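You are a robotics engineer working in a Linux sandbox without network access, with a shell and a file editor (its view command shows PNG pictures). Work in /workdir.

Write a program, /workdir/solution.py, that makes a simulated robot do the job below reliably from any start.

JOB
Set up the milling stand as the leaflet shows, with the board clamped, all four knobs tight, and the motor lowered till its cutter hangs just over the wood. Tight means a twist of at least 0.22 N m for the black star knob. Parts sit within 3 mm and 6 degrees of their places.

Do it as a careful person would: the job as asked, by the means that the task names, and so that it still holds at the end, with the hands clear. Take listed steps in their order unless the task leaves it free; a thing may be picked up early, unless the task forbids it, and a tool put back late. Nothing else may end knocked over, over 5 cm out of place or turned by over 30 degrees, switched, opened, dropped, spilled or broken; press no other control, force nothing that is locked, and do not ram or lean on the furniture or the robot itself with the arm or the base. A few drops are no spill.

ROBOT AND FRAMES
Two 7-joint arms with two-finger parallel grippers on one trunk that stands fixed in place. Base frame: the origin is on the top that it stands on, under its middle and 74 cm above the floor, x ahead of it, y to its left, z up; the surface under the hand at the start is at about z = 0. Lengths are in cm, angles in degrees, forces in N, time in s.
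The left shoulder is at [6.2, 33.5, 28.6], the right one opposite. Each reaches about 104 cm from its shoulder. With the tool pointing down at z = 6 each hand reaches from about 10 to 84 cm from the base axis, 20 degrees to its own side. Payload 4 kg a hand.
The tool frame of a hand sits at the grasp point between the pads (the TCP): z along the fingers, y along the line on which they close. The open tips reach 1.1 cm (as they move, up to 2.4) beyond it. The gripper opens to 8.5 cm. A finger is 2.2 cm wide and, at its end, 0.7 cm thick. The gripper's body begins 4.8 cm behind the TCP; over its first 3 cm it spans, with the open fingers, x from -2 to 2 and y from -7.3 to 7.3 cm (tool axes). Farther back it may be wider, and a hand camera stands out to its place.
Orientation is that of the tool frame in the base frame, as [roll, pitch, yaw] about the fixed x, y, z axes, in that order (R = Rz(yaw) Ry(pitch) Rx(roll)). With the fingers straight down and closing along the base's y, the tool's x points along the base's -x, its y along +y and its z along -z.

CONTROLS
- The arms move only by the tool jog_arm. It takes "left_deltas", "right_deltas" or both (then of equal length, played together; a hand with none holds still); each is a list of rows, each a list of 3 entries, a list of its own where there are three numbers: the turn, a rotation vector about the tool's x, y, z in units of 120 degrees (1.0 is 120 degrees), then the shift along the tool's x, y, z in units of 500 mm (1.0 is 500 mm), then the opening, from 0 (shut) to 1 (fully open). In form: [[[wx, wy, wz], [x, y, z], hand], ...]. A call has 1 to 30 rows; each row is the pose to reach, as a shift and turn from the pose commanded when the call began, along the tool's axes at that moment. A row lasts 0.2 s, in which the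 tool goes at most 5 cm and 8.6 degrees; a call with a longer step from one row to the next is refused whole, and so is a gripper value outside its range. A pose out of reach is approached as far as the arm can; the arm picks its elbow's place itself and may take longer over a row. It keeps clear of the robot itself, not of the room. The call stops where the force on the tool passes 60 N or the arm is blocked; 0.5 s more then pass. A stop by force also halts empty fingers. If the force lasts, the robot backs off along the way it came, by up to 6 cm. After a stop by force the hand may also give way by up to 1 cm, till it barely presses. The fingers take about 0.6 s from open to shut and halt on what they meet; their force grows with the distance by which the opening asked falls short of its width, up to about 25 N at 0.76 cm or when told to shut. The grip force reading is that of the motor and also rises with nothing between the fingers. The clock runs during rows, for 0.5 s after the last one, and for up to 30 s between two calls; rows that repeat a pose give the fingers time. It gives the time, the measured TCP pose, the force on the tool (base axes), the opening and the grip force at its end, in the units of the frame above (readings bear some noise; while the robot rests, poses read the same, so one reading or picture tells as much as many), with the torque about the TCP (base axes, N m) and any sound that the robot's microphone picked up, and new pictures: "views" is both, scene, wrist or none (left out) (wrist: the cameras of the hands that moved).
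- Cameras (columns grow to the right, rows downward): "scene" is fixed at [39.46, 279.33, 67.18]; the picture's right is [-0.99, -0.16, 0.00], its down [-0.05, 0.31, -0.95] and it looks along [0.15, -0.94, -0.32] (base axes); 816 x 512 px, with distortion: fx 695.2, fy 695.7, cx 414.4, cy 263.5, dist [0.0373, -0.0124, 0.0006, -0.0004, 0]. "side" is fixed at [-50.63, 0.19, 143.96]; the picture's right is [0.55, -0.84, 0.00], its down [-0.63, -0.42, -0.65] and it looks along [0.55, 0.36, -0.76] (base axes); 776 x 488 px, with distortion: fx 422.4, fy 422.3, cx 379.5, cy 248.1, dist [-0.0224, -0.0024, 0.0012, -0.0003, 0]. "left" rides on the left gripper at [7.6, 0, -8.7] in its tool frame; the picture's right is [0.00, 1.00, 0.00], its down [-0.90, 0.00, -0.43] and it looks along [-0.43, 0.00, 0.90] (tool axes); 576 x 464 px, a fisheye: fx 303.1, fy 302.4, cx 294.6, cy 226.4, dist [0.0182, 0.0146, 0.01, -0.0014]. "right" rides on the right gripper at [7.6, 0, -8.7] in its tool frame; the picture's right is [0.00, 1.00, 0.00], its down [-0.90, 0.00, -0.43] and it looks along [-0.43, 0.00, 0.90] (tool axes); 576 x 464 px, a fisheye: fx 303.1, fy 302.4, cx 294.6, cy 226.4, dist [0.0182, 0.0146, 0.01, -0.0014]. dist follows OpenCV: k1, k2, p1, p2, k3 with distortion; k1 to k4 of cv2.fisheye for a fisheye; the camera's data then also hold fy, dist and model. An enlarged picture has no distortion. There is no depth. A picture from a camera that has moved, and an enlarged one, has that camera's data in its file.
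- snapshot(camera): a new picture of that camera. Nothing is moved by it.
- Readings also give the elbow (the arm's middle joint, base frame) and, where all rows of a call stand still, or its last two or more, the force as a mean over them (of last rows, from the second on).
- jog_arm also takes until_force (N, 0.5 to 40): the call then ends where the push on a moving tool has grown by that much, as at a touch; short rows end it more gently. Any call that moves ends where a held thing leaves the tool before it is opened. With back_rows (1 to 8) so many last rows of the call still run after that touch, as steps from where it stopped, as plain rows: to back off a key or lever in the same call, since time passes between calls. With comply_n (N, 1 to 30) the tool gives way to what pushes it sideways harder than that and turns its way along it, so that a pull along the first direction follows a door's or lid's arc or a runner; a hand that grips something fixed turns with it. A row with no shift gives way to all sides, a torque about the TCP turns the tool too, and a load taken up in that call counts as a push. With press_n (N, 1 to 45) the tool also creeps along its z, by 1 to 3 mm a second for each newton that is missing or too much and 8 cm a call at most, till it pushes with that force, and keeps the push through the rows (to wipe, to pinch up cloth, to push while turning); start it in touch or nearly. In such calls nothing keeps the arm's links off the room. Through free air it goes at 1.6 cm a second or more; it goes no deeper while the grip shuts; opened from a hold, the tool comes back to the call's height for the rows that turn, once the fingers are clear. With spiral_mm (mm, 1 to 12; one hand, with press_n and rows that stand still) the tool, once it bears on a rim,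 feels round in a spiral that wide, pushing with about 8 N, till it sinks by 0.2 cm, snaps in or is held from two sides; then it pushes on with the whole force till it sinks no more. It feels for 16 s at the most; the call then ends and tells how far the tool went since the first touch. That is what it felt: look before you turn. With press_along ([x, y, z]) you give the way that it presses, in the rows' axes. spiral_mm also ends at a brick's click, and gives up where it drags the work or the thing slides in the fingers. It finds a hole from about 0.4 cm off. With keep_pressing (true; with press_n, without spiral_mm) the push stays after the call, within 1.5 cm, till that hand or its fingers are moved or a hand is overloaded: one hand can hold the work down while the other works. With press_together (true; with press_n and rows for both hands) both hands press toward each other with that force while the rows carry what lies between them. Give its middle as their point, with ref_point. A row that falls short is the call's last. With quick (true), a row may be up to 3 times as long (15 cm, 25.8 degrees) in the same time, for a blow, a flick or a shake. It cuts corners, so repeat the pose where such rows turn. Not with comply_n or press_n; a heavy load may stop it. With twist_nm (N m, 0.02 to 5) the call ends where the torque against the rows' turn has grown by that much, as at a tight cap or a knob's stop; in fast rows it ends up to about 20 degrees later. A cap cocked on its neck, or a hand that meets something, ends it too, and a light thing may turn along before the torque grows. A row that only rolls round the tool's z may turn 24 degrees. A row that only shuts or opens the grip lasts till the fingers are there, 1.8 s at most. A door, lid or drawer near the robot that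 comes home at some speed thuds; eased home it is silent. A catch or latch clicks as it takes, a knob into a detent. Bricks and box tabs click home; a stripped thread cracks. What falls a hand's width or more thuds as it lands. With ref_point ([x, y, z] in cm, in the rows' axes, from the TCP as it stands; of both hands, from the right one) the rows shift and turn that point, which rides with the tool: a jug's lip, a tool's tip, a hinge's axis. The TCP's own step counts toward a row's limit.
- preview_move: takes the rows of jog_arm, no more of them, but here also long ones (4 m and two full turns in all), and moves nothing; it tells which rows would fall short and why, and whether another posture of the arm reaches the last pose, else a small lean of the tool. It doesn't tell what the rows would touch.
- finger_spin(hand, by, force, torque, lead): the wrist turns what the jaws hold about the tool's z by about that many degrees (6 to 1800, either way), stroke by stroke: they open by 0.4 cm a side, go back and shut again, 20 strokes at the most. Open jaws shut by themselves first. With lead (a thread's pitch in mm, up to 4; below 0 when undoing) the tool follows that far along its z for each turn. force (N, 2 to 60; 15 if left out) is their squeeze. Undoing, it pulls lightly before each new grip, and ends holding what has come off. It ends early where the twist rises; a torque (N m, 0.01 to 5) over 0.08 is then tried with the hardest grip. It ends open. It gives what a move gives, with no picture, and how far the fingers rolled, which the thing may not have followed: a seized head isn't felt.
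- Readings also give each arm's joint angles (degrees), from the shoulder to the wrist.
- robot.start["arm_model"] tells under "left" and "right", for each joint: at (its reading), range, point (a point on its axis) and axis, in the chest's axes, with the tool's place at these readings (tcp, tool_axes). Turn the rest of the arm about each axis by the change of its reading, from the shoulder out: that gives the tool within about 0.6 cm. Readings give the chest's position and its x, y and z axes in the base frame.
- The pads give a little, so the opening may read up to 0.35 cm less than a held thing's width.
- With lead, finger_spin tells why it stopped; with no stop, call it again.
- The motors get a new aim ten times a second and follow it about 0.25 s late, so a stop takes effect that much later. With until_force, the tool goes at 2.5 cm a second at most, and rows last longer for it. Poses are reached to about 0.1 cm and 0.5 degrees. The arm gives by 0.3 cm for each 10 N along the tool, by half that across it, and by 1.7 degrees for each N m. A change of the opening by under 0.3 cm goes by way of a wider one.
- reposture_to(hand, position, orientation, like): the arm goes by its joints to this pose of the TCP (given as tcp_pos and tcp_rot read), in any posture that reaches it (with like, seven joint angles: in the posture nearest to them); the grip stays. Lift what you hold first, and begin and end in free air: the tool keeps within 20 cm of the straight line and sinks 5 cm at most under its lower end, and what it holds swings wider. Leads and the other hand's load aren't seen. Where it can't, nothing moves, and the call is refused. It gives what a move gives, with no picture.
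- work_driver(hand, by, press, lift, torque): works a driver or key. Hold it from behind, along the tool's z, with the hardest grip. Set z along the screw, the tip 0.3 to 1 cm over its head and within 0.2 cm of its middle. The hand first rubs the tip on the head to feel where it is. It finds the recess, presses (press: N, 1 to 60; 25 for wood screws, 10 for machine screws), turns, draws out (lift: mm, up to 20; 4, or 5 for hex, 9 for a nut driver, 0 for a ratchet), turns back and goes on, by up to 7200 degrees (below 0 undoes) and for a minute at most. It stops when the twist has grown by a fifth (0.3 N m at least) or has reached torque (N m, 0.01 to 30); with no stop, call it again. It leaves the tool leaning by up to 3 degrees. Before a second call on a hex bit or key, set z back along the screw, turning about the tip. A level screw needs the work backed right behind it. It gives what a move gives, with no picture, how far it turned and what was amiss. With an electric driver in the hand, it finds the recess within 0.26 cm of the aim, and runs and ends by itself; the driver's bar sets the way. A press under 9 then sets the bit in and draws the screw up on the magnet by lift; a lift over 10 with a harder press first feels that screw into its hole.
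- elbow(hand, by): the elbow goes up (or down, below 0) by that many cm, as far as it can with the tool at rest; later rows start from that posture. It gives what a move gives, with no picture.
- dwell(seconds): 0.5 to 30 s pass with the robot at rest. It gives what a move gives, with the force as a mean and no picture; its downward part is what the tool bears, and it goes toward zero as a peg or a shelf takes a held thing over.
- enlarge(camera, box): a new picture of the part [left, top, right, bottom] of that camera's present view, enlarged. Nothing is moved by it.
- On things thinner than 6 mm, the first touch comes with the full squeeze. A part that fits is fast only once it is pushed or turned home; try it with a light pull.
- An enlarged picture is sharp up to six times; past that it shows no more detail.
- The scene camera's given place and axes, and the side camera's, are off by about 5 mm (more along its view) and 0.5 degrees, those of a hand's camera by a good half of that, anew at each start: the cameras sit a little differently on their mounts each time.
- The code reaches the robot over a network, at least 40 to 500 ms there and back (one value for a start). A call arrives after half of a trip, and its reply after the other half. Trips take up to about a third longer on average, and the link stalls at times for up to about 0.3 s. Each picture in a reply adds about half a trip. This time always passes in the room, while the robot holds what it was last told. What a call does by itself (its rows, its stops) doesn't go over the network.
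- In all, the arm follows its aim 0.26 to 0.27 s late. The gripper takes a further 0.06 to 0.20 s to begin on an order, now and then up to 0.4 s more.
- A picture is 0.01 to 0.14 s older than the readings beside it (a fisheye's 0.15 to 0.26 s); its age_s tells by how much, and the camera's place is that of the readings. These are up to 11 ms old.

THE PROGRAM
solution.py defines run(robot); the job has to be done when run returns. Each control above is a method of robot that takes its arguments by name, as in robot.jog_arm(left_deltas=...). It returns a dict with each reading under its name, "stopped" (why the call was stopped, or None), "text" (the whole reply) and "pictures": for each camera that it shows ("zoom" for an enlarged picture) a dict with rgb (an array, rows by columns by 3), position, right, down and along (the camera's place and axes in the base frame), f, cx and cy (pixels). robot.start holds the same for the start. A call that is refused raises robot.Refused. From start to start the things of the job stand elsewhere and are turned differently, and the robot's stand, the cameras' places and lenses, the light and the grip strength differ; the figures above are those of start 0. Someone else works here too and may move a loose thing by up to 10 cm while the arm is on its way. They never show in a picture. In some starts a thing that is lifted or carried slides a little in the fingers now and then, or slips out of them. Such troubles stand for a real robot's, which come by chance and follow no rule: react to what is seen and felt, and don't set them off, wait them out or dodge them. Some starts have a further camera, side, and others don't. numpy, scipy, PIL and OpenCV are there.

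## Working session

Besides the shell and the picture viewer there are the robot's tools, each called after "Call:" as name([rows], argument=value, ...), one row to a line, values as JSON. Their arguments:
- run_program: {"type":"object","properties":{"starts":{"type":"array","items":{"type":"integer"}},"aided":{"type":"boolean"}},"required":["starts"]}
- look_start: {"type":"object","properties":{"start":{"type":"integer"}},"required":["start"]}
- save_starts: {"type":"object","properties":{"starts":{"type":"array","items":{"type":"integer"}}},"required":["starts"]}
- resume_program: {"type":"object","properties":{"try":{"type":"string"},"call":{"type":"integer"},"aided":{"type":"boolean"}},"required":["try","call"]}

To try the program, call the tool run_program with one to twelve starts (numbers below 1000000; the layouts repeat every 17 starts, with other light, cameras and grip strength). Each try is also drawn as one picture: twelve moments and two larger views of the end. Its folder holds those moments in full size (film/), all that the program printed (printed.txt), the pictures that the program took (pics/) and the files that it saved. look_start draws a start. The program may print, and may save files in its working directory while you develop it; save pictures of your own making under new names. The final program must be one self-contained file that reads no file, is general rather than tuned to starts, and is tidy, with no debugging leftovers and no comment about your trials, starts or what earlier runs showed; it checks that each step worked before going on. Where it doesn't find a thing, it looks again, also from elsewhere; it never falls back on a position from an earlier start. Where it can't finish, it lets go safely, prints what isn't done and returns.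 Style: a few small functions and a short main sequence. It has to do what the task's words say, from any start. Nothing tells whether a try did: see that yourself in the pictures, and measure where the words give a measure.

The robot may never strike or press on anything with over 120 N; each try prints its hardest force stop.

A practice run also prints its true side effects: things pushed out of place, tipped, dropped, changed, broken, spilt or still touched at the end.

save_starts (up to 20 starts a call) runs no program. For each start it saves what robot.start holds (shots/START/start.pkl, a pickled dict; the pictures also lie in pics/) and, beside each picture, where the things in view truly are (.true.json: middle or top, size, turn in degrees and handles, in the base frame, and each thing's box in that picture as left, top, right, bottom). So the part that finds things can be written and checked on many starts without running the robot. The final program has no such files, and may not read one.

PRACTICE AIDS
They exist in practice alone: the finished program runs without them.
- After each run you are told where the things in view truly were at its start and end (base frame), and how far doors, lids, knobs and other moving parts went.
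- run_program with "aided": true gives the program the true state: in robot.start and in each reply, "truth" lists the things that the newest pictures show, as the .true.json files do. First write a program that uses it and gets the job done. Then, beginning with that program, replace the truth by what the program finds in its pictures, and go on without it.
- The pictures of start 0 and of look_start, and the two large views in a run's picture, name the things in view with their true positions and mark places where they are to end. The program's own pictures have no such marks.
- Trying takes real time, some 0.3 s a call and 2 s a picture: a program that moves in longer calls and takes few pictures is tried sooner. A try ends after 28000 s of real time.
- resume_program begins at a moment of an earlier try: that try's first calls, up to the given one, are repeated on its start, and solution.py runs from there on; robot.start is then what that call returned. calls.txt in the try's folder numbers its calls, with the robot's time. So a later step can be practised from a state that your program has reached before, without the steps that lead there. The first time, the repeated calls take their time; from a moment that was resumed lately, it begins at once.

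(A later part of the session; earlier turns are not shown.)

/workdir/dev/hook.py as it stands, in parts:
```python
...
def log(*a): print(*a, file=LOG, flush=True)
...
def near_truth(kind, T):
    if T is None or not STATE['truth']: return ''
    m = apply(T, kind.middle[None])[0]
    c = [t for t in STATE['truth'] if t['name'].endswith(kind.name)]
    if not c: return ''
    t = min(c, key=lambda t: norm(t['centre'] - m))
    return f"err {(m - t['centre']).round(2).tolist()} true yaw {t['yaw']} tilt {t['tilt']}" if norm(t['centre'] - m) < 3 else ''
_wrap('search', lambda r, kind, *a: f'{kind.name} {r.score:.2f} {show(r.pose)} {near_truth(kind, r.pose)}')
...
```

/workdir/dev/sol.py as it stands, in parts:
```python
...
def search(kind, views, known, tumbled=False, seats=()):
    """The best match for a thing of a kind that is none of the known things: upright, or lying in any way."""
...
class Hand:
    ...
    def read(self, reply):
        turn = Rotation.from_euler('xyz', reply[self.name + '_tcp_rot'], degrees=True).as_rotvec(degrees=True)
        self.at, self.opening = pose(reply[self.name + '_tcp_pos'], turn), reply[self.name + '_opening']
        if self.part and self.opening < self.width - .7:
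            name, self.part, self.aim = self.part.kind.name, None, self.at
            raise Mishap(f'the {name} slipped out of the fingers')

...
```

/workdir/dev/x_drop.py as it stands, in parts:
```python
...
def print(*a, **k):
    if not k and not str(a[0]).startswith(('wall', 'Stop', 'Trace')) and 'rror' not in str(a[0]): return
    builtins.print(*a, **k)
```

View /workdir/pics/a.jpg

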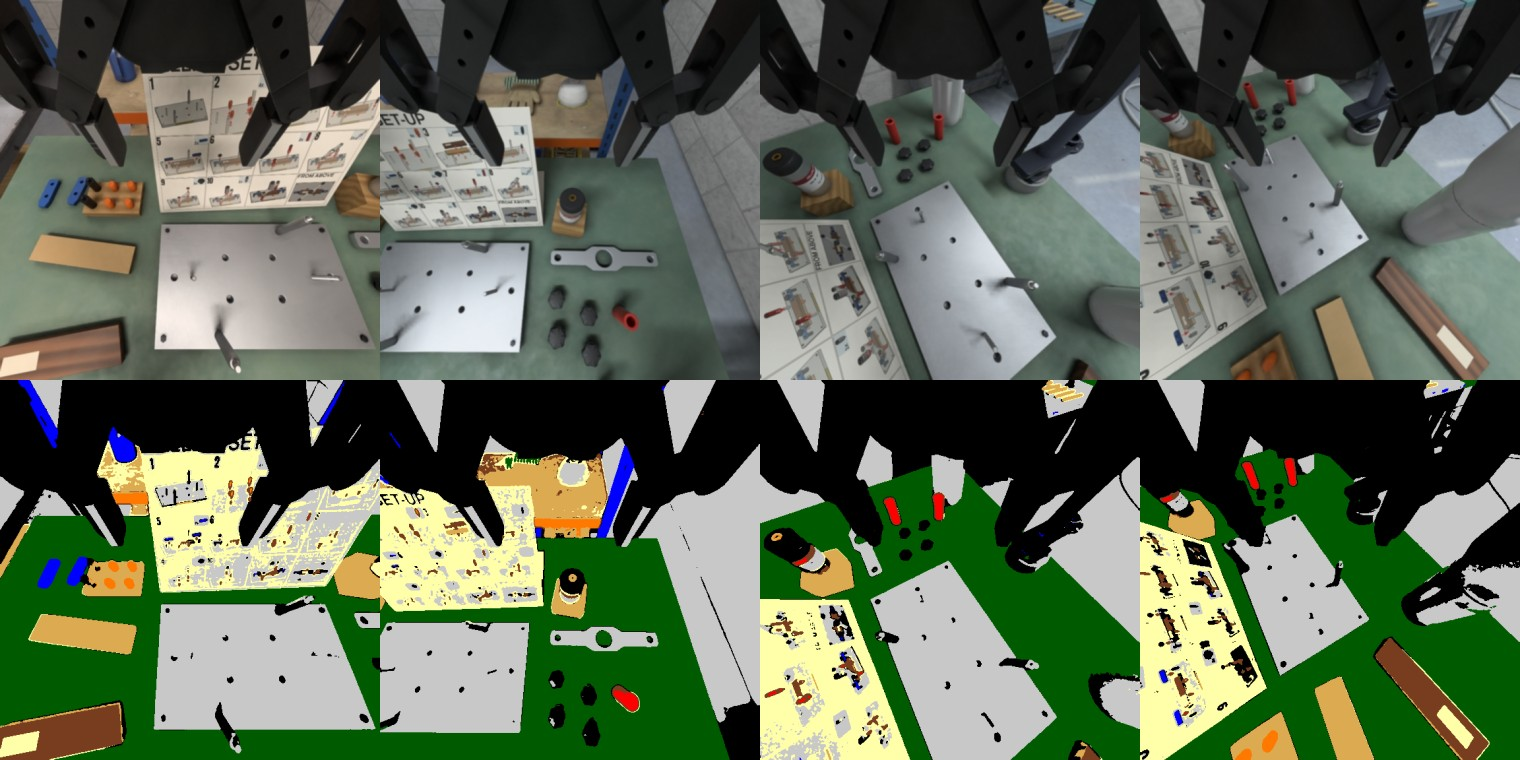

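```bash
cd /workdir/dev; cat > fails.py <<'E'
import sys,re
for f in sys.argv[1:]:
    print('##',f[-8:-4])
    for i,l in enumerate(open(f)):
        if 'FAILED' not in l: continue
        l=re.sub(r'( !the [a-z ]+!)+',' NOHAND',l); l=re.sub(r'( S\.[0-2]\d/\d+)+',' S~',l); l=re.sub(r'( [LR]\d+ !no free way!)+',' NOWAY*',l)
        l=l.replace(' !be put in! !STEP FAILED HERE!','').replace('!where it was!','GONE').replace('!of the fingers!','SLIP').replace('!to be seen!','UNSEEN').replace('!fingers met something!','MET').replace('!does not go in!','NOGO').replace('!not go in!','NOGO').replace('!not sit right!','NOSIT')
        l=re.sub(r'S\S+ (S[.1]\d*\.?\d*/\S+)',r'\1',l)
        print(i-1,l.strip()[:250])
E
python3 fails.py /tmp/015_start100[6-9].txt /tmp/015_start101*.txt
```

```text
## 1006
4 stop peg: L0 D S.98/0(e2t0) NOHAND [61s]
7 heel post: L15 D S.62/0(e14t0) R15 GONE R15 GONE S.59/0 R15 GONE S.76/90 NOHAND [250s]
8 heel post: NOHAND [0s]
9 stra clam: L15 D S.80/44(e6t128) NOHAND [105s]
12 star knob: R0 D S.60/170 NOHAND [80s]
13 dept slee: R0 D S.93/90(e1t90) DRAG S.91/90(e1t90) DRAG S.94/90(e1t90) DRAG S.93/90(e1t90) DRAG S.94/90(e1t90) DRAG S.93/90(e1t90) DRAG S.94/90(e1t90) DRAG S.93/90(e1t90) DRAG S.92/90(e1t90) DRAG S.92/90(e1t90) DRAG S.93/90(e1t90) DRAG [994s]
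15 moto brid: R15 D S.51/0 S~ UNS.74/5(e0t180) S~ UNS.73/5(e0t180) S~ UNS.31/0 S.45/0 S~ UNS.70/4(e1t180) S~ UNS.33/0 S.52/24 S~ UNS.82/6(e1t180) S~ UNS.72/4(e1t180) S~ UNS.85/9(e1t180) S.78/4(e1t180) S~ UNS.35/7 S.54/23 S~ UNS.34/0 S.45/22 S~ UNSEEN [2
## 1007
1 stop peg: L0 D S.80/90(e1t90) DRAG S.93/90(e1t90) DRAG S.94/90(e1t90) DRAG S.89/90(e1t90) L15>stage S.98/90(e1t90) S.86/90(e1t90) DRAG S.86/90(e1t90) DRAG S.90/90(e1t90) DRAG S.95/90(e1t90) DRAG S.94/90(e1t90) DRAG S.97/90(e1t90) DRAG S.98/90(e1t90) 
15 moto brid: R0 D S.42/0 S~ !no free way! S~ UNS.48/0 S~ !no free way! S~ UNS.60/38(e2t180) S~ S.00 S.00 S.00 S.00 S.00 S.00 S.00 S.00 S.00 S.00 S.00 S.00 !no free way! S.00 S.00 S.00 UNS.44/3 S~ !no free way! S~ UNS.45/1 S~ !no free way! S~ UNS.44/4 S
## 1008
3 stop peg: L0 D S.95/0(e2t0) NOHAND [69s]
4 stop peg: NOHAND [0s]
8 heel post: L0 D S.71/90 L30 NOHAND R60 NOHAND L30 NOHAND R45 NOHAND R0>stage GONE L0>stage GONE R45 NOHAND R0>stage NOHAND R15>stage GONE L0>stage GONE L15>stage NOHAND [378s]
16 star knob: R0 D S.88/180(e1t180) DRAG S.91/180(e1t180) L45>stage REFUS.74/58(e1t54) S.78/58(e1t54) R28>stage R0 spin NOS.73/58 S.73/58(e1t55) S.75/58(e1t55) DRAG S.81/58(e1t55) S.77/0(e2t0) L30>stage S.60/0 S.68/0 NOHAND [793s]
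17 star knob: NOHAND [0s]
18 mill moto: R0 D S.50/90(e1t89) S.54/90 S.53/90(e1t89) S.53/90(e1t89) S.53/90(e1t89) S.53/90(e1t89) S.53/90(e1t89) S.53/90(e1t89) S.53/90(e1t89) S.53/90(e1t89) S.85/87 NOHAND [922s]
## 1009
8 heel post: L0 D S.42/90 S.87/92 NOHAND [169s]
12 star knob: R0 D S.71/167 NOHAND [89s]
15 moto brid: R0 D S.34/0 S.34/0 S.34/0 S.34/0 S.34/0 S.34/0 S.34/0 S.34/0 S.34/0 UNS.54/0 S.40/31 S~ UNS.54/0 S.42/12 S~ UNS.54/0 S.41/57 S~ UNS.50/0 S.43/36 S~ UNS.52/0 S.38/20 S~ UNS.50/0 S.41/30 S~ UNS.51/0 S.39/29 S~ UNS.51/0 S.41/43 S~ UNS.52/0 S.
## 1010
3 stop peg: L0 D S.92/0(e1t0) NOHAND [61s]
4 stop peg: L0 D S.96/0(e1t0) NOHAND [105s]
6 hard boar: L0 D S.99/27(e1t26) DRAG S1.00/27(e1t26) DRAG S1.00/27(e1t26) DRAG S1.00/27(e1t26) DRAG S1.00/27(e2t25) DRAG S1.00/27(e2t25) DRAG S1.01/27(e2t25) DRAG S1.00/27(e1t25) DRAG S1.00/27(e2t25) DRAG S1.01/27(e1t25) DRAG S1.01/27(e1t25) DRAG [858
7 heel post: R0 D S.73/100 NOHAND [75s]
8 heel post: L0 D S.91/90(e0t90) R45 NOS.96/90(e3t90) S.71/90(e1t90) R15>stage S.85/90 R30 GONE S.77/90(e1t90) R45 REFUSED REFUS.79/90(e1t90) S.80/90(e0t90) R15>stage S.81/90(e1t90) R45 !arm was stopped! S.75/90(e0t90) R45 REFUSED REFUSED REFUS.80/90(e
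12 star knob: R0 D S.72/0(e2t0) NOHAND [97s]
14 dept slee: R15 D S.85/0(e0t0) NOHAND [63s]
18 mill moto: R0 D S.87/90 NOHAND [114s]
## 1011
1 stop peg: L0 D S.92/90(e1t90) DRAG S.95/90(e1t90) DRAG S.96/90(e1t90) DRAG !arm was stopped! DRAG !arm was stopped! DRAG !arm was stopped! DRAG !arm was stopped! DRAG !arm was stopped! DRAG !arm was stopped! DRAG !arm was stopped! DRAG !arm was stopp
10 stra clam: L0 D S.94/0(e0t180) NOHAND [70s]
12 star knob: L0 D S.70/0(e2t0) NOHAND [62s]
18 mill moto: R0 D S.80/102 DRAG S.42/0 S.44/90 S.42/111 S.51/90 S.44/90 S.54/92 S.54/92 !arm was stopped! S.79/90 DRAG S.47/83 S.55/113 S.55/113 !arm was stopped! S.34/90(e1t90) !no free way! S.34/90(e23t89) S.34/90(e23t89) S.34/90(e23t89) S.34/90(e23t
## 1012
2 stop peg: L0 D S1.00/0(e1t0) NOHAND [59s]
8 heel post: L0 D S.60/0 DRAG S.73/90 NOHAND [188s]
14 dept slee: R30 D S.94/0(e1t0) NOHAND [61s]
17 star knob: DRAG S.59/58(e7t0) DRAG S.69/90 NOHAND [195s]
## 1013
3 stop peg: R0 D S.94/0(e2t0) NOHAND [68s]
4 stop peg: NOHAND [0s]
12 star knob: R0 D S.86/0 NOHAND [65s]
14 dept slee: R30 D S.93/0(e0t0) NOHAND [62s]
17 star knob: R30>stage D S.71/0 NOHAND [68s]
## 1014
6 hard boar: R0 MET R0 GONE S1.11/0(e1t0) R15 D S.71/180(e1t180) DRAG S.92/180(e1t180) DRAG S.88/180(e1t180) DRAG S.92/180(e1t180) DRAG S.88/180(e2t180) DRAG S.84/180(e2t180) DRAG S.89/180(e1t180) DRAG S.90/180(e1t180) DRAG S.88/180(e0t180) DRAG [829s]
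11 star knob: L0 D S.77/0 R0 GONE L0 NOHAND L0 GONE L0 NOHAND R0 GONE S.70/58 NOHAND [272s]
18 mill moto: R0 D S.54/90(e1t90) S.50/90(e1t90) S.72/58 L43 GONE L29 GONE L29 NOHAND L43 GONE L14 GONE L29 GONE L14 GONE L29 GONE L29 GONE S.52/90(e1t90) S.56/90(e1t90) R30 SP[-6 1 -9] SP[6 1 -8] NOS.66/0(e1t0) S.73/90 DRAG [673s]
```

```bash
cd /workdir/dev; ex(){ awk -v n=$2 '/^====/{c++} c==n' ../runs/015_start$1/log.txt | grep -E "^(#|!!|====)|REFUSED" | grep -v "^# check\|^# find_again\|^# in_hand" | sed -E 's/ \([0-9.]+s\)$//; s/ true yaw//' | uniq -c | cut -c4-${W:-170} | head -${3:-9}; }; declare -f ex > ex.sh; for a in "1003 3" "1006 4" "1008 3" "1010 3" "1012 2" "1013 3" "1012 14" "1011 12"; do echo "-- $a"; ex $a 7 | tail -n +2; done
```

```text
-- 1003 3
   1 # plan stop peg left cost 3.7 tilt 0 at [45.5 50.8  5.3] grip [0.  0.  2.9] w 1.8 to seat
   1 !! MISHAP the stop peg was DROPPED on purpose
   1 # search stop peg 0.97 [26.65, 14.98, 2.0] hd 0.1 lean 0.0 err [-0.15, -0.02, -0.05] -38.0 tilt 0
   1 # search stop peg 1.00 [34.12, 14.96, 2.0] hd 9.2 lean 0.0 err [-0.08, -0.04, -0.05] -94.0 tilt 0
   1 # plan NONE
   1 !! MISHAP no hand can get at the stop peg
-- 1006 4
   1 # plan stop peg left cost 3.2 tilt 0 at [42.8  9.7  5.3] grip [0.  0.  2.9] w 1.8 to seat
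   1 !! MISHAP the stop peg was DROPPED on purpose
   1 # search stop peg 0.93 [34.17, -25.08, 2.0] hd -1.4 lean 0.0 err [-0.03, -0.08, -0.05] -104.0 tilt 0
   1 # search stop peg 0.98 [34.26, -15.13, 2.0] hd -0.9 lean 0.0 err [0.06, -0.13, -0.05] -118.0 tilt 0
   1 # plan NONE
   1 !! MISHAP no hand can get at the stop peg
-- 1008 3
   1 # plan stop peg left cost 3.7 tilt 0 at [43.5 50.6  5.3] grip [0.  0.  2.9] w 1.8 to seat
   1 !! MISHAP the stop peg was DROPPED on purpose
   1 # search stop peg 0.96 [41.74, 50.54, 3.3] hd -176.8 lean 90.0 err [-0.09, 0.09, -0.0] -177.0 tilt 90
   1 # search stop peg 0.95 [26.8, 15.22, 2.0] hd -0.3 lean 0.0 err [0.0, 0.22, -0.05] -44.0 tilt 0
   1 # plan NONE
   1 !! MISHAP no hand can get at the stop peg
-- 1010 3
   1 # plan stop peg left cost 3.2 tilt 0 at [49.6  5.4  5.3] grip [0.  0.  2.9] w 1.8 to seat
   1 !! MISHAP the stop peg was DROPPED on purpose
   1 # search stop peg 0.97 [43.94, -4.81, 1.4] hd 17.3 lean 0.0 err [-0.06, -0.11, -0.05] -105.0 tilt 0
   1 # search stop peg 0.92 [34.2, -25.04, 2.0] hd 0.4 lean 0.0 err [0.0, -0.04, -0.05] -100.0 tilt 0
   1 # plan NONE
   1 !! MISHAP no hand can get at the stop peg
-- 1012 2
   1 # plan stop peg left cost 3.9 tilt 0 at [46.2 43.9  5.3] grip [0.  0.  2.9] w 1.8 to seat
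   1 !! MISHAP the stop peg was DROPPED on purpose
   1 # search stop peg 0.93 [26.19, 14.16, 2.9] hd -48.3 lean 90.0 err [0.21, 0.03, -0.0] -47.0 tilt 90
   1 # search stop peg 1.00 [34.29, 15.06, 2.0] hd 1.4 lean 0.0 err [0.09, 0.06, -0.05] -172.0 tilt 0
   1 # plan NONE
   1 !! MISHAP no hand can get at the stop peg
-- 1013 3
   1 # plan stop peg right cost 3.2 tilt 0 at [40.9 13.3  5.3] grip [0.  0.  2.9] w 1.8 to seat
   1 !! MISHAP the stop peg was DROPPED on purpose
   1 # search stop peg 0.97 [26.77, -14.84, 2.0] hd -0.2 lean 0.0 err [-0.03, 0.16, -0.05] -113.0 tilt 0
   1 # search stop peg 0.94 [26.86, -14.83, 2.0] hd 9.2 lean 0.0 err [0.06, 0.17, -0.05] -113.0 tilt 0
   1 # plan NONE
   1 !! MISHAP no hand can get at the stop peg
-- 1012 14
   1 # plan depth sleeve right cost 8.2 tilt 30 at [ 16.4 -24.8   6.3] grip [1.  0.  6.3] w 2.8 to seat
   1 !! MISHAP the depth sleeve was DROPPED on purpose
   1 # search depth sleeve 0.93 [21.32, 27.69, 2.0] hd -0.7 lean 0.0 err [0.02, -0.11, 0.0] -20.0 tilt 0
   1 # search depth sleeve 0.94 [21.33, 27.72, 2.0] hd 0.7 lean 0.0 err [0.03, -0.08, 0.0] -20.0 tilt 0
   1 # plan NONE
   1 !! MISHAP no hand can get at the depth sleeve
-- 1011 12
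   1 # plan star knob left cost 3.1 tilt 0 at [28.  -5.7  3.7] grip [0.  0.  3.7] w 3.45 to seat
   1 !! MISHAP the star knob was DROPPED on purpose
   1 # search star knob 0.96 [29.01, -2.08, 0.0] hd -26.8 lean 0.0 
   1 # search star knob 0.70 [30.45, 7.83, 7.75] hd 19.8 lean 0.0 err [-0.05, 0.03, 0.17] 20.0 tilt 0
   1 # plan NONE
   1 !! MISHAP no hand can get at the star knob
```

```bash
cd /workdir/dev; python3 - <<'E'
import re,glob
for f in sorted(glob.glob('/workdir/runs/01[345]_*/log.txt')):
    L=open(f).read().split('\n'); picks=sum('until_force\': 25' in l for l in L); out=[]; n=0
    for i,l in enumerate(L):
        if "until_force': 25" in l: n+=1; j=i; 
        if 'slipped out' in l:
            t=lambda s:int(re.match(r'\d+ (\d+)s',s)[1]); P=lambda s:re.search(r'\[(.*?)\]',re.sub(r'\{.*?\}','',s))[1]
            out.append(f"\n     pick#{n} {l[14:24]} +{t(L[i-1])-t(L[j])}s call+{int(L[i-1].split()[0])-int(L[j].split()[0])} {L[i-1].split()[3]} from [{P(L[j])}] at [{P(L[i-1])}]")
    slides=[l.split('seen-hold')[1].split(']')[0].split()[-1] for l in L if l.startswith('# in_hand') and '015' in f and abs(float(l.split('seen-hold')[1].split(']')[0].replace('[',' ').split()[-1]))>.5]
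    if out or slides: print(f.split('/')[3],picks,'picks; slides',slides,*out)
    else: print(f.split('/')[3][9:],picks,end='; ')
E
```

```text
12 18; 17 24; 013_start7 23 picks; slides [] 
     pick#15 depth slee +6s call+2 rep from [13.38, -55.79, 9.28] at [37.63, -39.18, 20.68]
13 9; 14 22; 014_start15 14 picks; slides [] 
     pick#12 star knob  +2s call+1 jog from [29.07, -26.04, 3.96] at [29.06, -26.04, 13.87]
16 18; 18 9; 20 19; 014_start21 2 picks; slides [] 
     pick#2 stop peg s +4s call+2 rep from [50.37, 15.23, 6.83] at [26.92, -15.07, 19.68]
23 0; 25 19; 26 18; 27 19; 014_start28 10 picks; slides [] 
     pick#10 strap clam +2s call+2 rep from [33.84, 51.45, 4.91] at [34.0, 51.32, 7.91]
015_start1003 27 picks; slides [] 
     pick#1 stop peg s +5s call+2 rep from [50.04, 50.43, 6.72] at [34.01, 15.04, 15.7] 
     pick#10 packing bo +2s call+1 jog from [33.8, 52.21, 4.8] at [33.79, 52.2, 11.94] 
     pick#15 heel post  +5s call+2 rep from [49.98, 56.19, 6.43] at [46.46, 46.89, 10.47] 
     pick#18 heel post  +10s call+3 jog from [33.02, 65.46, 4.2] at [16.07, -18.61, 5.79] 
     pick#24 star knob  +3s call+1 jog from [26.49, -5.7, 3.98] at [26.25, -5.57, 14.98]
1004 26; 1005 0; 015_start1006 23 picks; slides [] 
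     pick#10 hardwood b +2s call+1 jog from [18.19, 4.16, 3.58] at [18.22, 4.09, 16.79]
015_start1007 44 picks; slides ['-1.27', '0.52', '-0.77', '-0.79'] 
     pick#2 stop peg s +5s call+2 rep from [44.73, 10.06, 4.64] at [46.69, 29.76, 12.58] 
     pick#11 stop peg s +4s call+2 rep from [45.74, 20.26, 6.76] at [29.92, -2.68, 9.7] 
     pick#20 packing bo +16s call+6 jog from [35.57, 6.15, 8.24] at [30.46, -9.58, 8.82] 
     pick#31 strap clam +1s call+1 jog from [45.13, 30.85, 5.06] at [45.24, 30.87, 10.06]
015_start1008 37 picks; slides ['-0.55', '-0.52'] 
     pick#36 star knob  +2s call+1 jog from [31.0, 32.92, 10.44] at [30.86, 32.91, 15.67]
015_start1009 28 picks; slides [] 
     pick#16 strap clam +0s call+0 jog from [56.61, 11.99, 5.4] at [56.61, 11.99, 5.4] 
     pick#25 depth slee +3s call+2 rep from [31.77, -70.37, 9.45] at [32.31, -70.0, 18.48]
015_start1010 39 picks; slides ['-1.82', '-1.13']
1011 28; 015_start1012 33 picks; slides ['-0.96', '-0.6'] 
     pick#6 packing bo +0s call+0 jog from [34.72, 49.24, 6.26] at [34.72, 49.24, 6.26] 
     pick#22 star knob  +13s call+3 jog from [30.39, -10.09, 2.92] at [24.26, -31.45, 4.46]
1013 33; 1014 37; 
```

```bash
cd /workdir/dev; wc -l src/*; cat src/1_geometry.py src/2_parts.py
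```

```text
  126 src/1_geometry.py
  161 src/2_parts.py
  230 src/3_vision.py
  131 src/4_hand.py
  148 src/5_bench.py
   89 src/6_plan.py
  161 src/7_task.py
   11 src/9_main.py
 1057 total
"""Sets up the milling stand in the leaflet's order, with both arms and their hand cameras.

Lengths are in cm and angles in degrees. A pose is a 4x4 matrix, a solid a cloud of the corners of a convex body.
"""
from collections import namedtuple
from contextlib import suppress
from functools import lru_cache

import cv2
import numpy as np
from numpy.linalg import inv, norm
from scipy import ndimage
from scipy.sparse.csgraph import dijkstra
from scipy.spatial import ConvexHull
from scipy.spatial.transform import Rotation

X, Y, Z = np.eye(3)


class Mishap(Exception):
    """A move did not turn out as planned."""


# ---------------------------------------------------------------- geometry

def pose(shift=(0, 0, 0), turn=(0, 0, 0)):
    """A pose, or a stack of them, from a shift and a rotation vector."""
    shift, turn = np.broadcast_arrays(np.asarray(shift, float), np.asarray(turn, float))
    T = np.zeros(shift.shape[:-1] + (4, 4))
    T[..., :3, :3] = Rotation.from_rotvec(np.radians(turn).reshape(-1, 3)).as_matrix().reshape(T[..., :3, :3].shape)
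    T[..., :3, 3], T[..., 3, 3] = shift, 1
    return T


def turned(axis, angles):
    return pose(turn=np.multiply.outer(angles, axis))


def raised(T, height):
    return pose(np.multiply.outer(height, Z)) @ T


def product(*stacks):
    """Every way to chain one pose from each stack."""
    result = np.eye(4)
    for stack in stacks:
        result = result.reshape(-1, 1, 4, 4) @ np.reshape(stack, (-1, 4, 4))
    return result.reshape(-1, 4, 4)


def apply(T, points):
    return points @ T[..., :3, :3].swapaxes(-1, -2) + T[..., None, :3, 3]


def lean(T):
    """The angle between a pose's z axis and straight up."""
    return np.degrees(np.arccos(np.clip(T[..., 2, 2], -1, 1)))


def ring(radius, z, x=0, y=0, corners=24):
    a = np.linspace(0, 2 * np.pi, corners, endpoint=False)
    return np.stack([x + radius * np.cos(a), y + radius * np.sin(a), z + 0 * a], 1)


def lathe(*profile, x=0, y=0):
    return np.vstack([ring(radius, z, x, y) for radius, z in profile])


def rod(radius, low, high, x=0, y=0):
    return lathe((radius, low), (radius, high), x=x, y=y)


def slab(half_outline, low, high):
    """A flat solid that is mirrored in y."""
    return np.array([(x, side * y, z) for x, y in half_outline for side in (1, -1) for z in (low, high)], float)


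def box(length, width, low, high, x=0):
    return slab([(x - length / 2, width / 2), (x + length / 2, width / 2)], low, high)


def dots(solids, step):
    """Points that fill the solids, about a step apart."""
    result = list(solids)
    for solid in solids:
        t = np.linspace(0, 1, int(np.ptp(solid, axis=0).max() / step) + 2)[:, None, None, None]
        points = (solid[:, None] * t + solid * (1 - t)).reshape(-1, 3)
        result.append(points[np.unique(np.round(points / step) @ (1, 1e3, 1e6), return_index=True)[1]])
    return np.vstack(result)


def gap(solid, points):
    """How far each point lies outside a solid."""
    faces = np.unique(ConvexHull(solid).equations.round(4), axis=0)
    return (points @ faces[:, :3].T + faces[:, 3]).max(-1)


# ---------------------------------------------------------------- the gripper

DOWN = turned(X, 180)
PALM = np.vstack([box(1.8, 4, -5.6, -4.8), box(4.2, 4.6, -8.5, -5.6), box(4.2, 8.6, -10, -8.5)])
WRIST = [slab([(3, 1), (7.2, 1.6), (9.9, 1.6)], -11.8, -8.1), box(2.4, 3.2, -12.3, -8.2, x=-4.4),
         box(4.5, 9, -17.5, -13.5, x=5.8), lathe((3.8, -9.8), (4.7, -18), (4.7, -36))[::2]]


def fingertip(opening):
    """How far the tips reach beyond the TCP."""
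    return np.sqrt(5.715 ** 2 - (opening / 2 - .6) ** 2) - 3.286


def jaws(opening):
    """The solids of both fingers, their links and the palm, in the tool frame."""
    y, z = opening / 2, fingertip(opening)
    finger = [(y, z), (y + .7, z), (y + 1.3, z - .6), (y + 1.3, z - 3.8), (y, z - 3.8)]
    link = [(y + .3, z - 3.7), (y + 1.3, z - 3.5), (y + 3.1, z - 4.5), (7, -7.6), (7, -10), (.6, -10), (.6, -7.5)]
    return [np.array([(x, side * a, b) for a, b in outline for x in (-half, half)])
            for outline, half in ((finger, 1.1), (link, 2)) for side in (1, -1)] + [PALM]


@lru_cache
def gripper(opening):
    """Points that fill the whole hand, in the tool frame."""
    solids = jaws(opening)
    return np.vstack([dots(solids[:2], .7), dots(solids[2:], 1.6), dots(WRIST, 2.6)])


# ---------------------------------------------------------------- the parts

Grip = namedtuple('Grip', 'tool width cost')


class Kind:
    """A sort of thing: what it looks like, how it can lie, how it can be held and how it goes in.

    marks: outlines of holes and labels.  every: the turn about z after which it looks the same,
    or 0 if it faces the robot.
    flips: it is the same upside down.  rests: leans in which it can lie.  stands: leans in which to put it down.
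    sides: (heading, width, half length, low, high) of the faces to grip, and spots: (x, z) of places on them.
    lead: how far above its seat it begins to engage.  If it stands in a hole, its origin is at the rim.
    """

    def __init__(self, name, colours, solids, marks=(), every=360, flips=False, rests=(), stands=(), sides=(), spots=(),
                 lead=0):
        self.name, self.colours, self.solids, self.marks = name, colours.split(), solids, list(marks)
        self.every, self.sides, self.spots, self.lead = every, sides, spots, lead
        corners = np.vstack(solids)
        self.middle, self.size = (corners.min(0) + corners.max(0)) / 2, np.ptp(corners, axis=0).max()
        over = [np.eye(4)] + [pose(2 * self.middle[2] * Z) @ DOWN] * flips
        self.likes = product(turned(Z, np.arange(0, 360, every or 360)), over)
        self.rests, self.stands = ([raised(T, -apply(T, corners)[:, 2].min()) for T in turned(X, np.array(leans))]
                                   for leans in (rests, stands))
        self.rests.insert(0, np.eye(4))

    @lru_cache
    def points(self):
        return dots(self.solids, 1)

    @lru_cache
    def grips(self):
        """All firm grips in which nothing but the pads touches the part, as tool poses in the part's frame."""
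        found = []
        for number, (heading, width, half, low, high) in enumerate(self.sides):
            face = np.stack(np.meshgrid(np.linspace(-half, half, 60), 0, np.linspace(low, high, 25)), -1).reshape(-1, 3)
            tools = product(pose([(x, 0, z) for x, z in self.spots]), turned(Y, np.arange(0, 360, 15)), DOWN,
                            turned(Z, np.array([0, 180])), raised(np.eye(4), np.array([-.4, -.15, 0, .3, .7, 1.2, 2])))
            on_pad = (abs(apply(inv(tools), face) + 1.85 * Z) < (1.1, 1, 1.85)).all(-1)
            areas = on_pad.mean(1) * 2 * half * (high - low)
            tools = turned(Z, heading) @ tools @ pose(-fingertip(width) * Z)
            body = apply(inv(tools), self.points())
            room = np.min([gap(solid, body).min(1) for solid in jaws(width)[2:] + WRIST], 0)
            off_middle = norm(np.cross(self.middle - tools[:, :3, 3], tools[:, :3, 2]), axis=1)
            costs = 2 / np.clip(areas, .1, 2.5) + off_middle / 3 + 3 * number
            found += [Grip(tools[i], width, costs[i]) for i in np.flatnonzero((areas > .55) & (room > .4))]
        return found


STAR = np.linspace(0, 2 * np.pi, 48, endpoint=False)
KNOB_HEAD = np.vstack([ring(scale * (1.865 + .145 * np.cos(6 * STAR)), z, corners=48)
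                       for scale, z in ((1, 1.39), (1, 2.17), (.91, 2.45))])
PEG_HOLES = [(x, y) for y in (-5, 5) for x in (3.7, -3.7)]
HEEL_HOLES = [(0, -15.8), (0, 15.8)]
STUDS = [(0, -12.2), (0, 12.2)]
COLUMNS = [(-9.19, 7.71), (9.19, -7.71)]
ALONG_BOARD = [(x, .7) for x in np.arange(-7.5, 8, 2.5)]
LABEL = np.array([(-8.85, -1.22, 2), (-3, -1.22, 2), (-3, 1.22, 2), (-8.85, 1.22, 2)])

PLATE = Kind('base plate', 'grey',
             [box(22, 38, 0, 2)] + [rod(.4, 2, 8.1, *at) for at in STUDS]
             + [rod(radius, 2, top, *at) for at in COLUMNS for radius, top in ((.8, 11.2), (.4, 12.7))],
             marks=[ring(.71, 2, *at) for at in PEG_HOLES + HEEL_HOLES], every=180)
BOLTS = [(x, y) for x in (-9.5, 9.5) for y in (-17.5, 17.5)]
FITTINGS = Kind('columns, studs and bolts', 'black', PLATE.solids[1:] + [rod(.7, 2, 2.4, *at) for at in BOLTS])
LEAFLET = Kind('leaflet', 'grey', [np.array([(x, y, z) for x, z in ((0, 0), (13.1, 28.1), (18.5, 0)) for y in (-21, 21)])],
               every=0)
RACK = Kind('rack', 'pale', [box(13.6, 8.6, 0, 2.4)], every=180)
BLOCK = Kind('motor block', 'pale', [box(8, 8, 0, 6.8)], every=90)
PEG = Kind('stop peg', 'orange dark', [lathe((.9, 0), (.9, 2.36), (.68, 2.7)), lathe((.6, 0), (.6, -1.2), (.45, -1.4))],
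           every=15, rests=(90, 180, 0), stands=(90,), sides=[(0, 1.8, .35, 0, 2.4)], spots=[(0, 1.2), (0, 1.9)], lead=1.4)
POST = Kind('heel post', 'black grey pale', [rod(1, 0, 3.8), lathe((.4, 3.8), (.4, 4.6), (.2, 4.8)),
                                   lathe((.6, 0), (.6, -1.2), (.45, -1.4))],
            every=15, rests=(90, 0), stands=(90,), sides=[(0, 2, .35, 0, 3.8)], spots=[(0, 1.9), (0, 2.9)], lead=1.4)
PALE = Kind('packing board', 'pale', [box(22, 5.5, 0, 1.8)], every=180, flips=True, rests=(90,), stands=(0,),
            sides=[(0, 5.5, 10, 0, 1.8)], spots=ALONG_BOARD, lead=2.7)
DARK = Kind('hardwood board', 'dark', [slab([(2.75, 10.3), (-2.75, 11)], 0, 2)[:, [1, 0, 2]]],
            marks=[LABEL], rests=(90, 180), stands=(0,), sides=[(0, 5.5, 10, 0, 2)], spots=ALONG_BOARD, lead=.9)
STRAP = Kind('strap clamp', 'blue', [slab([(-3, .8), (-1.65, 1.3), (4.75, 1.3), (5, 1.05)], 0, 1.2)],
             flips=True, rests=(90,), stands=(0,), sides=[(0, 2.6, 3.5, 0, 1.2)], spots=[(1.2, .6)], lead=2.3)
KNOB = Kind('star knob', 'black grey', [KNOB_HEAD, rod(.95, 0, 1.39)], marks=[ring(.72, 0)[::-1]], every=60, rests=(58, 90, 180), stands=(0, 75),
            sides=[(0, 3.45, 1.1, 1.39, 2.2), (90, 4, .8, 1.39, 2.2)], spots=[(0, 1.8), (0, 1.35)], lead=.4)
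SLEEVE = Kind('depth sleeve', 'red dark', [rod(1.4, 0, 7.8)], every=15, flips=True, rests=(90,), stands=(0, 90),
              sides=[(0, 2.8, .35, 0, 7.8)], spots=[(0, 4.5), (0, 6.3)], lead=10.7)
BRIDGE = Kind('motor bridge', 'grey', [slab([(-13.8, 1.3), (-13.4, 1.7), (13.4, 1.7), (13.8, 1.3)], 0, 1.6),
                                       slab([(-4.83, 1.7), (-2.88, 2.9), (2.88, 2.9), (4.83, 1.7)], 0, 1.6)],
              every=180, flips=True, stands=(0,), sides=[(0, 5.8, 2.8, 0, 1.6)], spots=[(0, .6)], lead=2.9)
MOTOR = Kind('milling motor', 'grey black red', [lathe((2.6, 0), (2.6, 10), (2.3, 10.3)),
                                                 lathe((2.2, 0), (2.2, -1.7), (1.7, -2.2)), rod(.9, -3.5, -2.2),
                                                 rod(.3, -5.2, -3.5)],
             every=15, rests=(90, 180), stands=(90,), sides=[(0, 5.2, .35, 0, 10)], spots=[(0, 4), (0, 6), (0, 8)], lead=5.2)
TABLE = Kind('table', 'table', [box(76, 123, -1, 0)])
ARM_BASE = Kind('arm base', 'grey black', [rod(4.8, 0, 70)])
SHELF = Kind('shelf', '', [box(18, 190, 0, 90)])
UNSEEN = Kind('what is not yet seen', '', [box(30, 190, 0, 31, x=62), box(80, 190, 0, 17, x=40)])
TRUNK = Kind('trunk', 'grey black', [rod(4.9, 0, 6), box(16, 7, 0, 12, x=-2), rod(4, 0, 60, x=-3)])


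def seats(kind, places, z, headings=(0, 0, 0, 0)):
    return [(kind, pose((x, y, z), heading * Z)) for (x, y), heading in zip(places, headings)]


# The leaflet's steps, with the seats in the plate's frame. A knob's seat is where its thread takes hold.
STEPS = (seats(PEG, PEG_HOLES, 2) + seats(PALE, [(0, 0)], 2, [-90]) + seats(DARK, [(0, 0)], 3.8, [-90])
         + seats(POST, HEEL_HOLES, 2) + seats(STRAP, STUDS, 5.8, [-90, 90]) + seats(KNOB, STUDS, 7.75)
         + seats(SLEEVE, COLUMNS, 2) + seats(BRIDGE, [(0, 0)], 9.8, [-40]) + seats(KNOB, COLUMNS, 12.35)
         + seats(MOTOR, [(0, 0)], 11.4))


class Thing:
    """One thing on the bench. Its pose is None while it is lost or in a hand."""

    def __init__(self, kind, T=None, fixed=False):
        self.kind, self.pose, self.fixed = kind, T, fixed

    def middle(self):
        return apply(self.pose, self.kind.middle[None])[0]

    def solids(self):
        return [apply(self.pose, solid) for solid in self.kind.solids]


CELL, CORNER, CELLS = .2, np.array([-20, -100]), (550, 1000)


def cells(points):
    return tuple(np.clip((points[..., i] - CORNER[i]) / CELL + .5, 0, CELLS[i] - 1).astype(int) for i in (0, 1))


@lru_cache(1000)
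def footprint(corners):
    """The cells under a solid, given as bytes, and its height over them."""
    solid = np.frombuffer(corners).reshape(-1, 3)
    area = tuple(slice(index.min(), index.max() + 1) for index in cells(solid))
    faces = np.unique(ConvexHull(solid).equations.round(4), axis=0) + (0, 0, 1e-5, 0)
    z = -((np.dstack(np.mgrid[area]) * CELL + CORNER) @ faces[:, :2].T + faces[:, 3]) / faces[:, 2]
    top, bottom = z[..., faces[:, 2] > 0].min(-1), z[..., faces[:, 2] < 0].max(-1)
    return area, top * (top > bottom)


class Relief:
    """The height of the given things over each cell of the bench."""

    def __init__(self, things):
        self.map = np.zeros(CELLS, np.float32)
        for area, top in (footprint(solid.tobytes()) for thing in things for solid in thing.solids()):
            self.map[area] = np.maximum(self.map[area], top)
        self.grown = {0: self.map}

    def under(self, points, margin=0):
        """The greatest height within a margin of each point."""
        if margin not in self.grown:
            side = 2 * round(margin / CELL) + 1
            self.grown[margin] = cv2.dilate(self.map, cv2.getStructuringElement(cv2.MORPH_ELLIPSE, (side, side)))
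        return self.grown[margin][cells(points)]

    def clearance(self, points, margin):
        return (points[..., 2] - self.under(points, margin)).min(-1)
```

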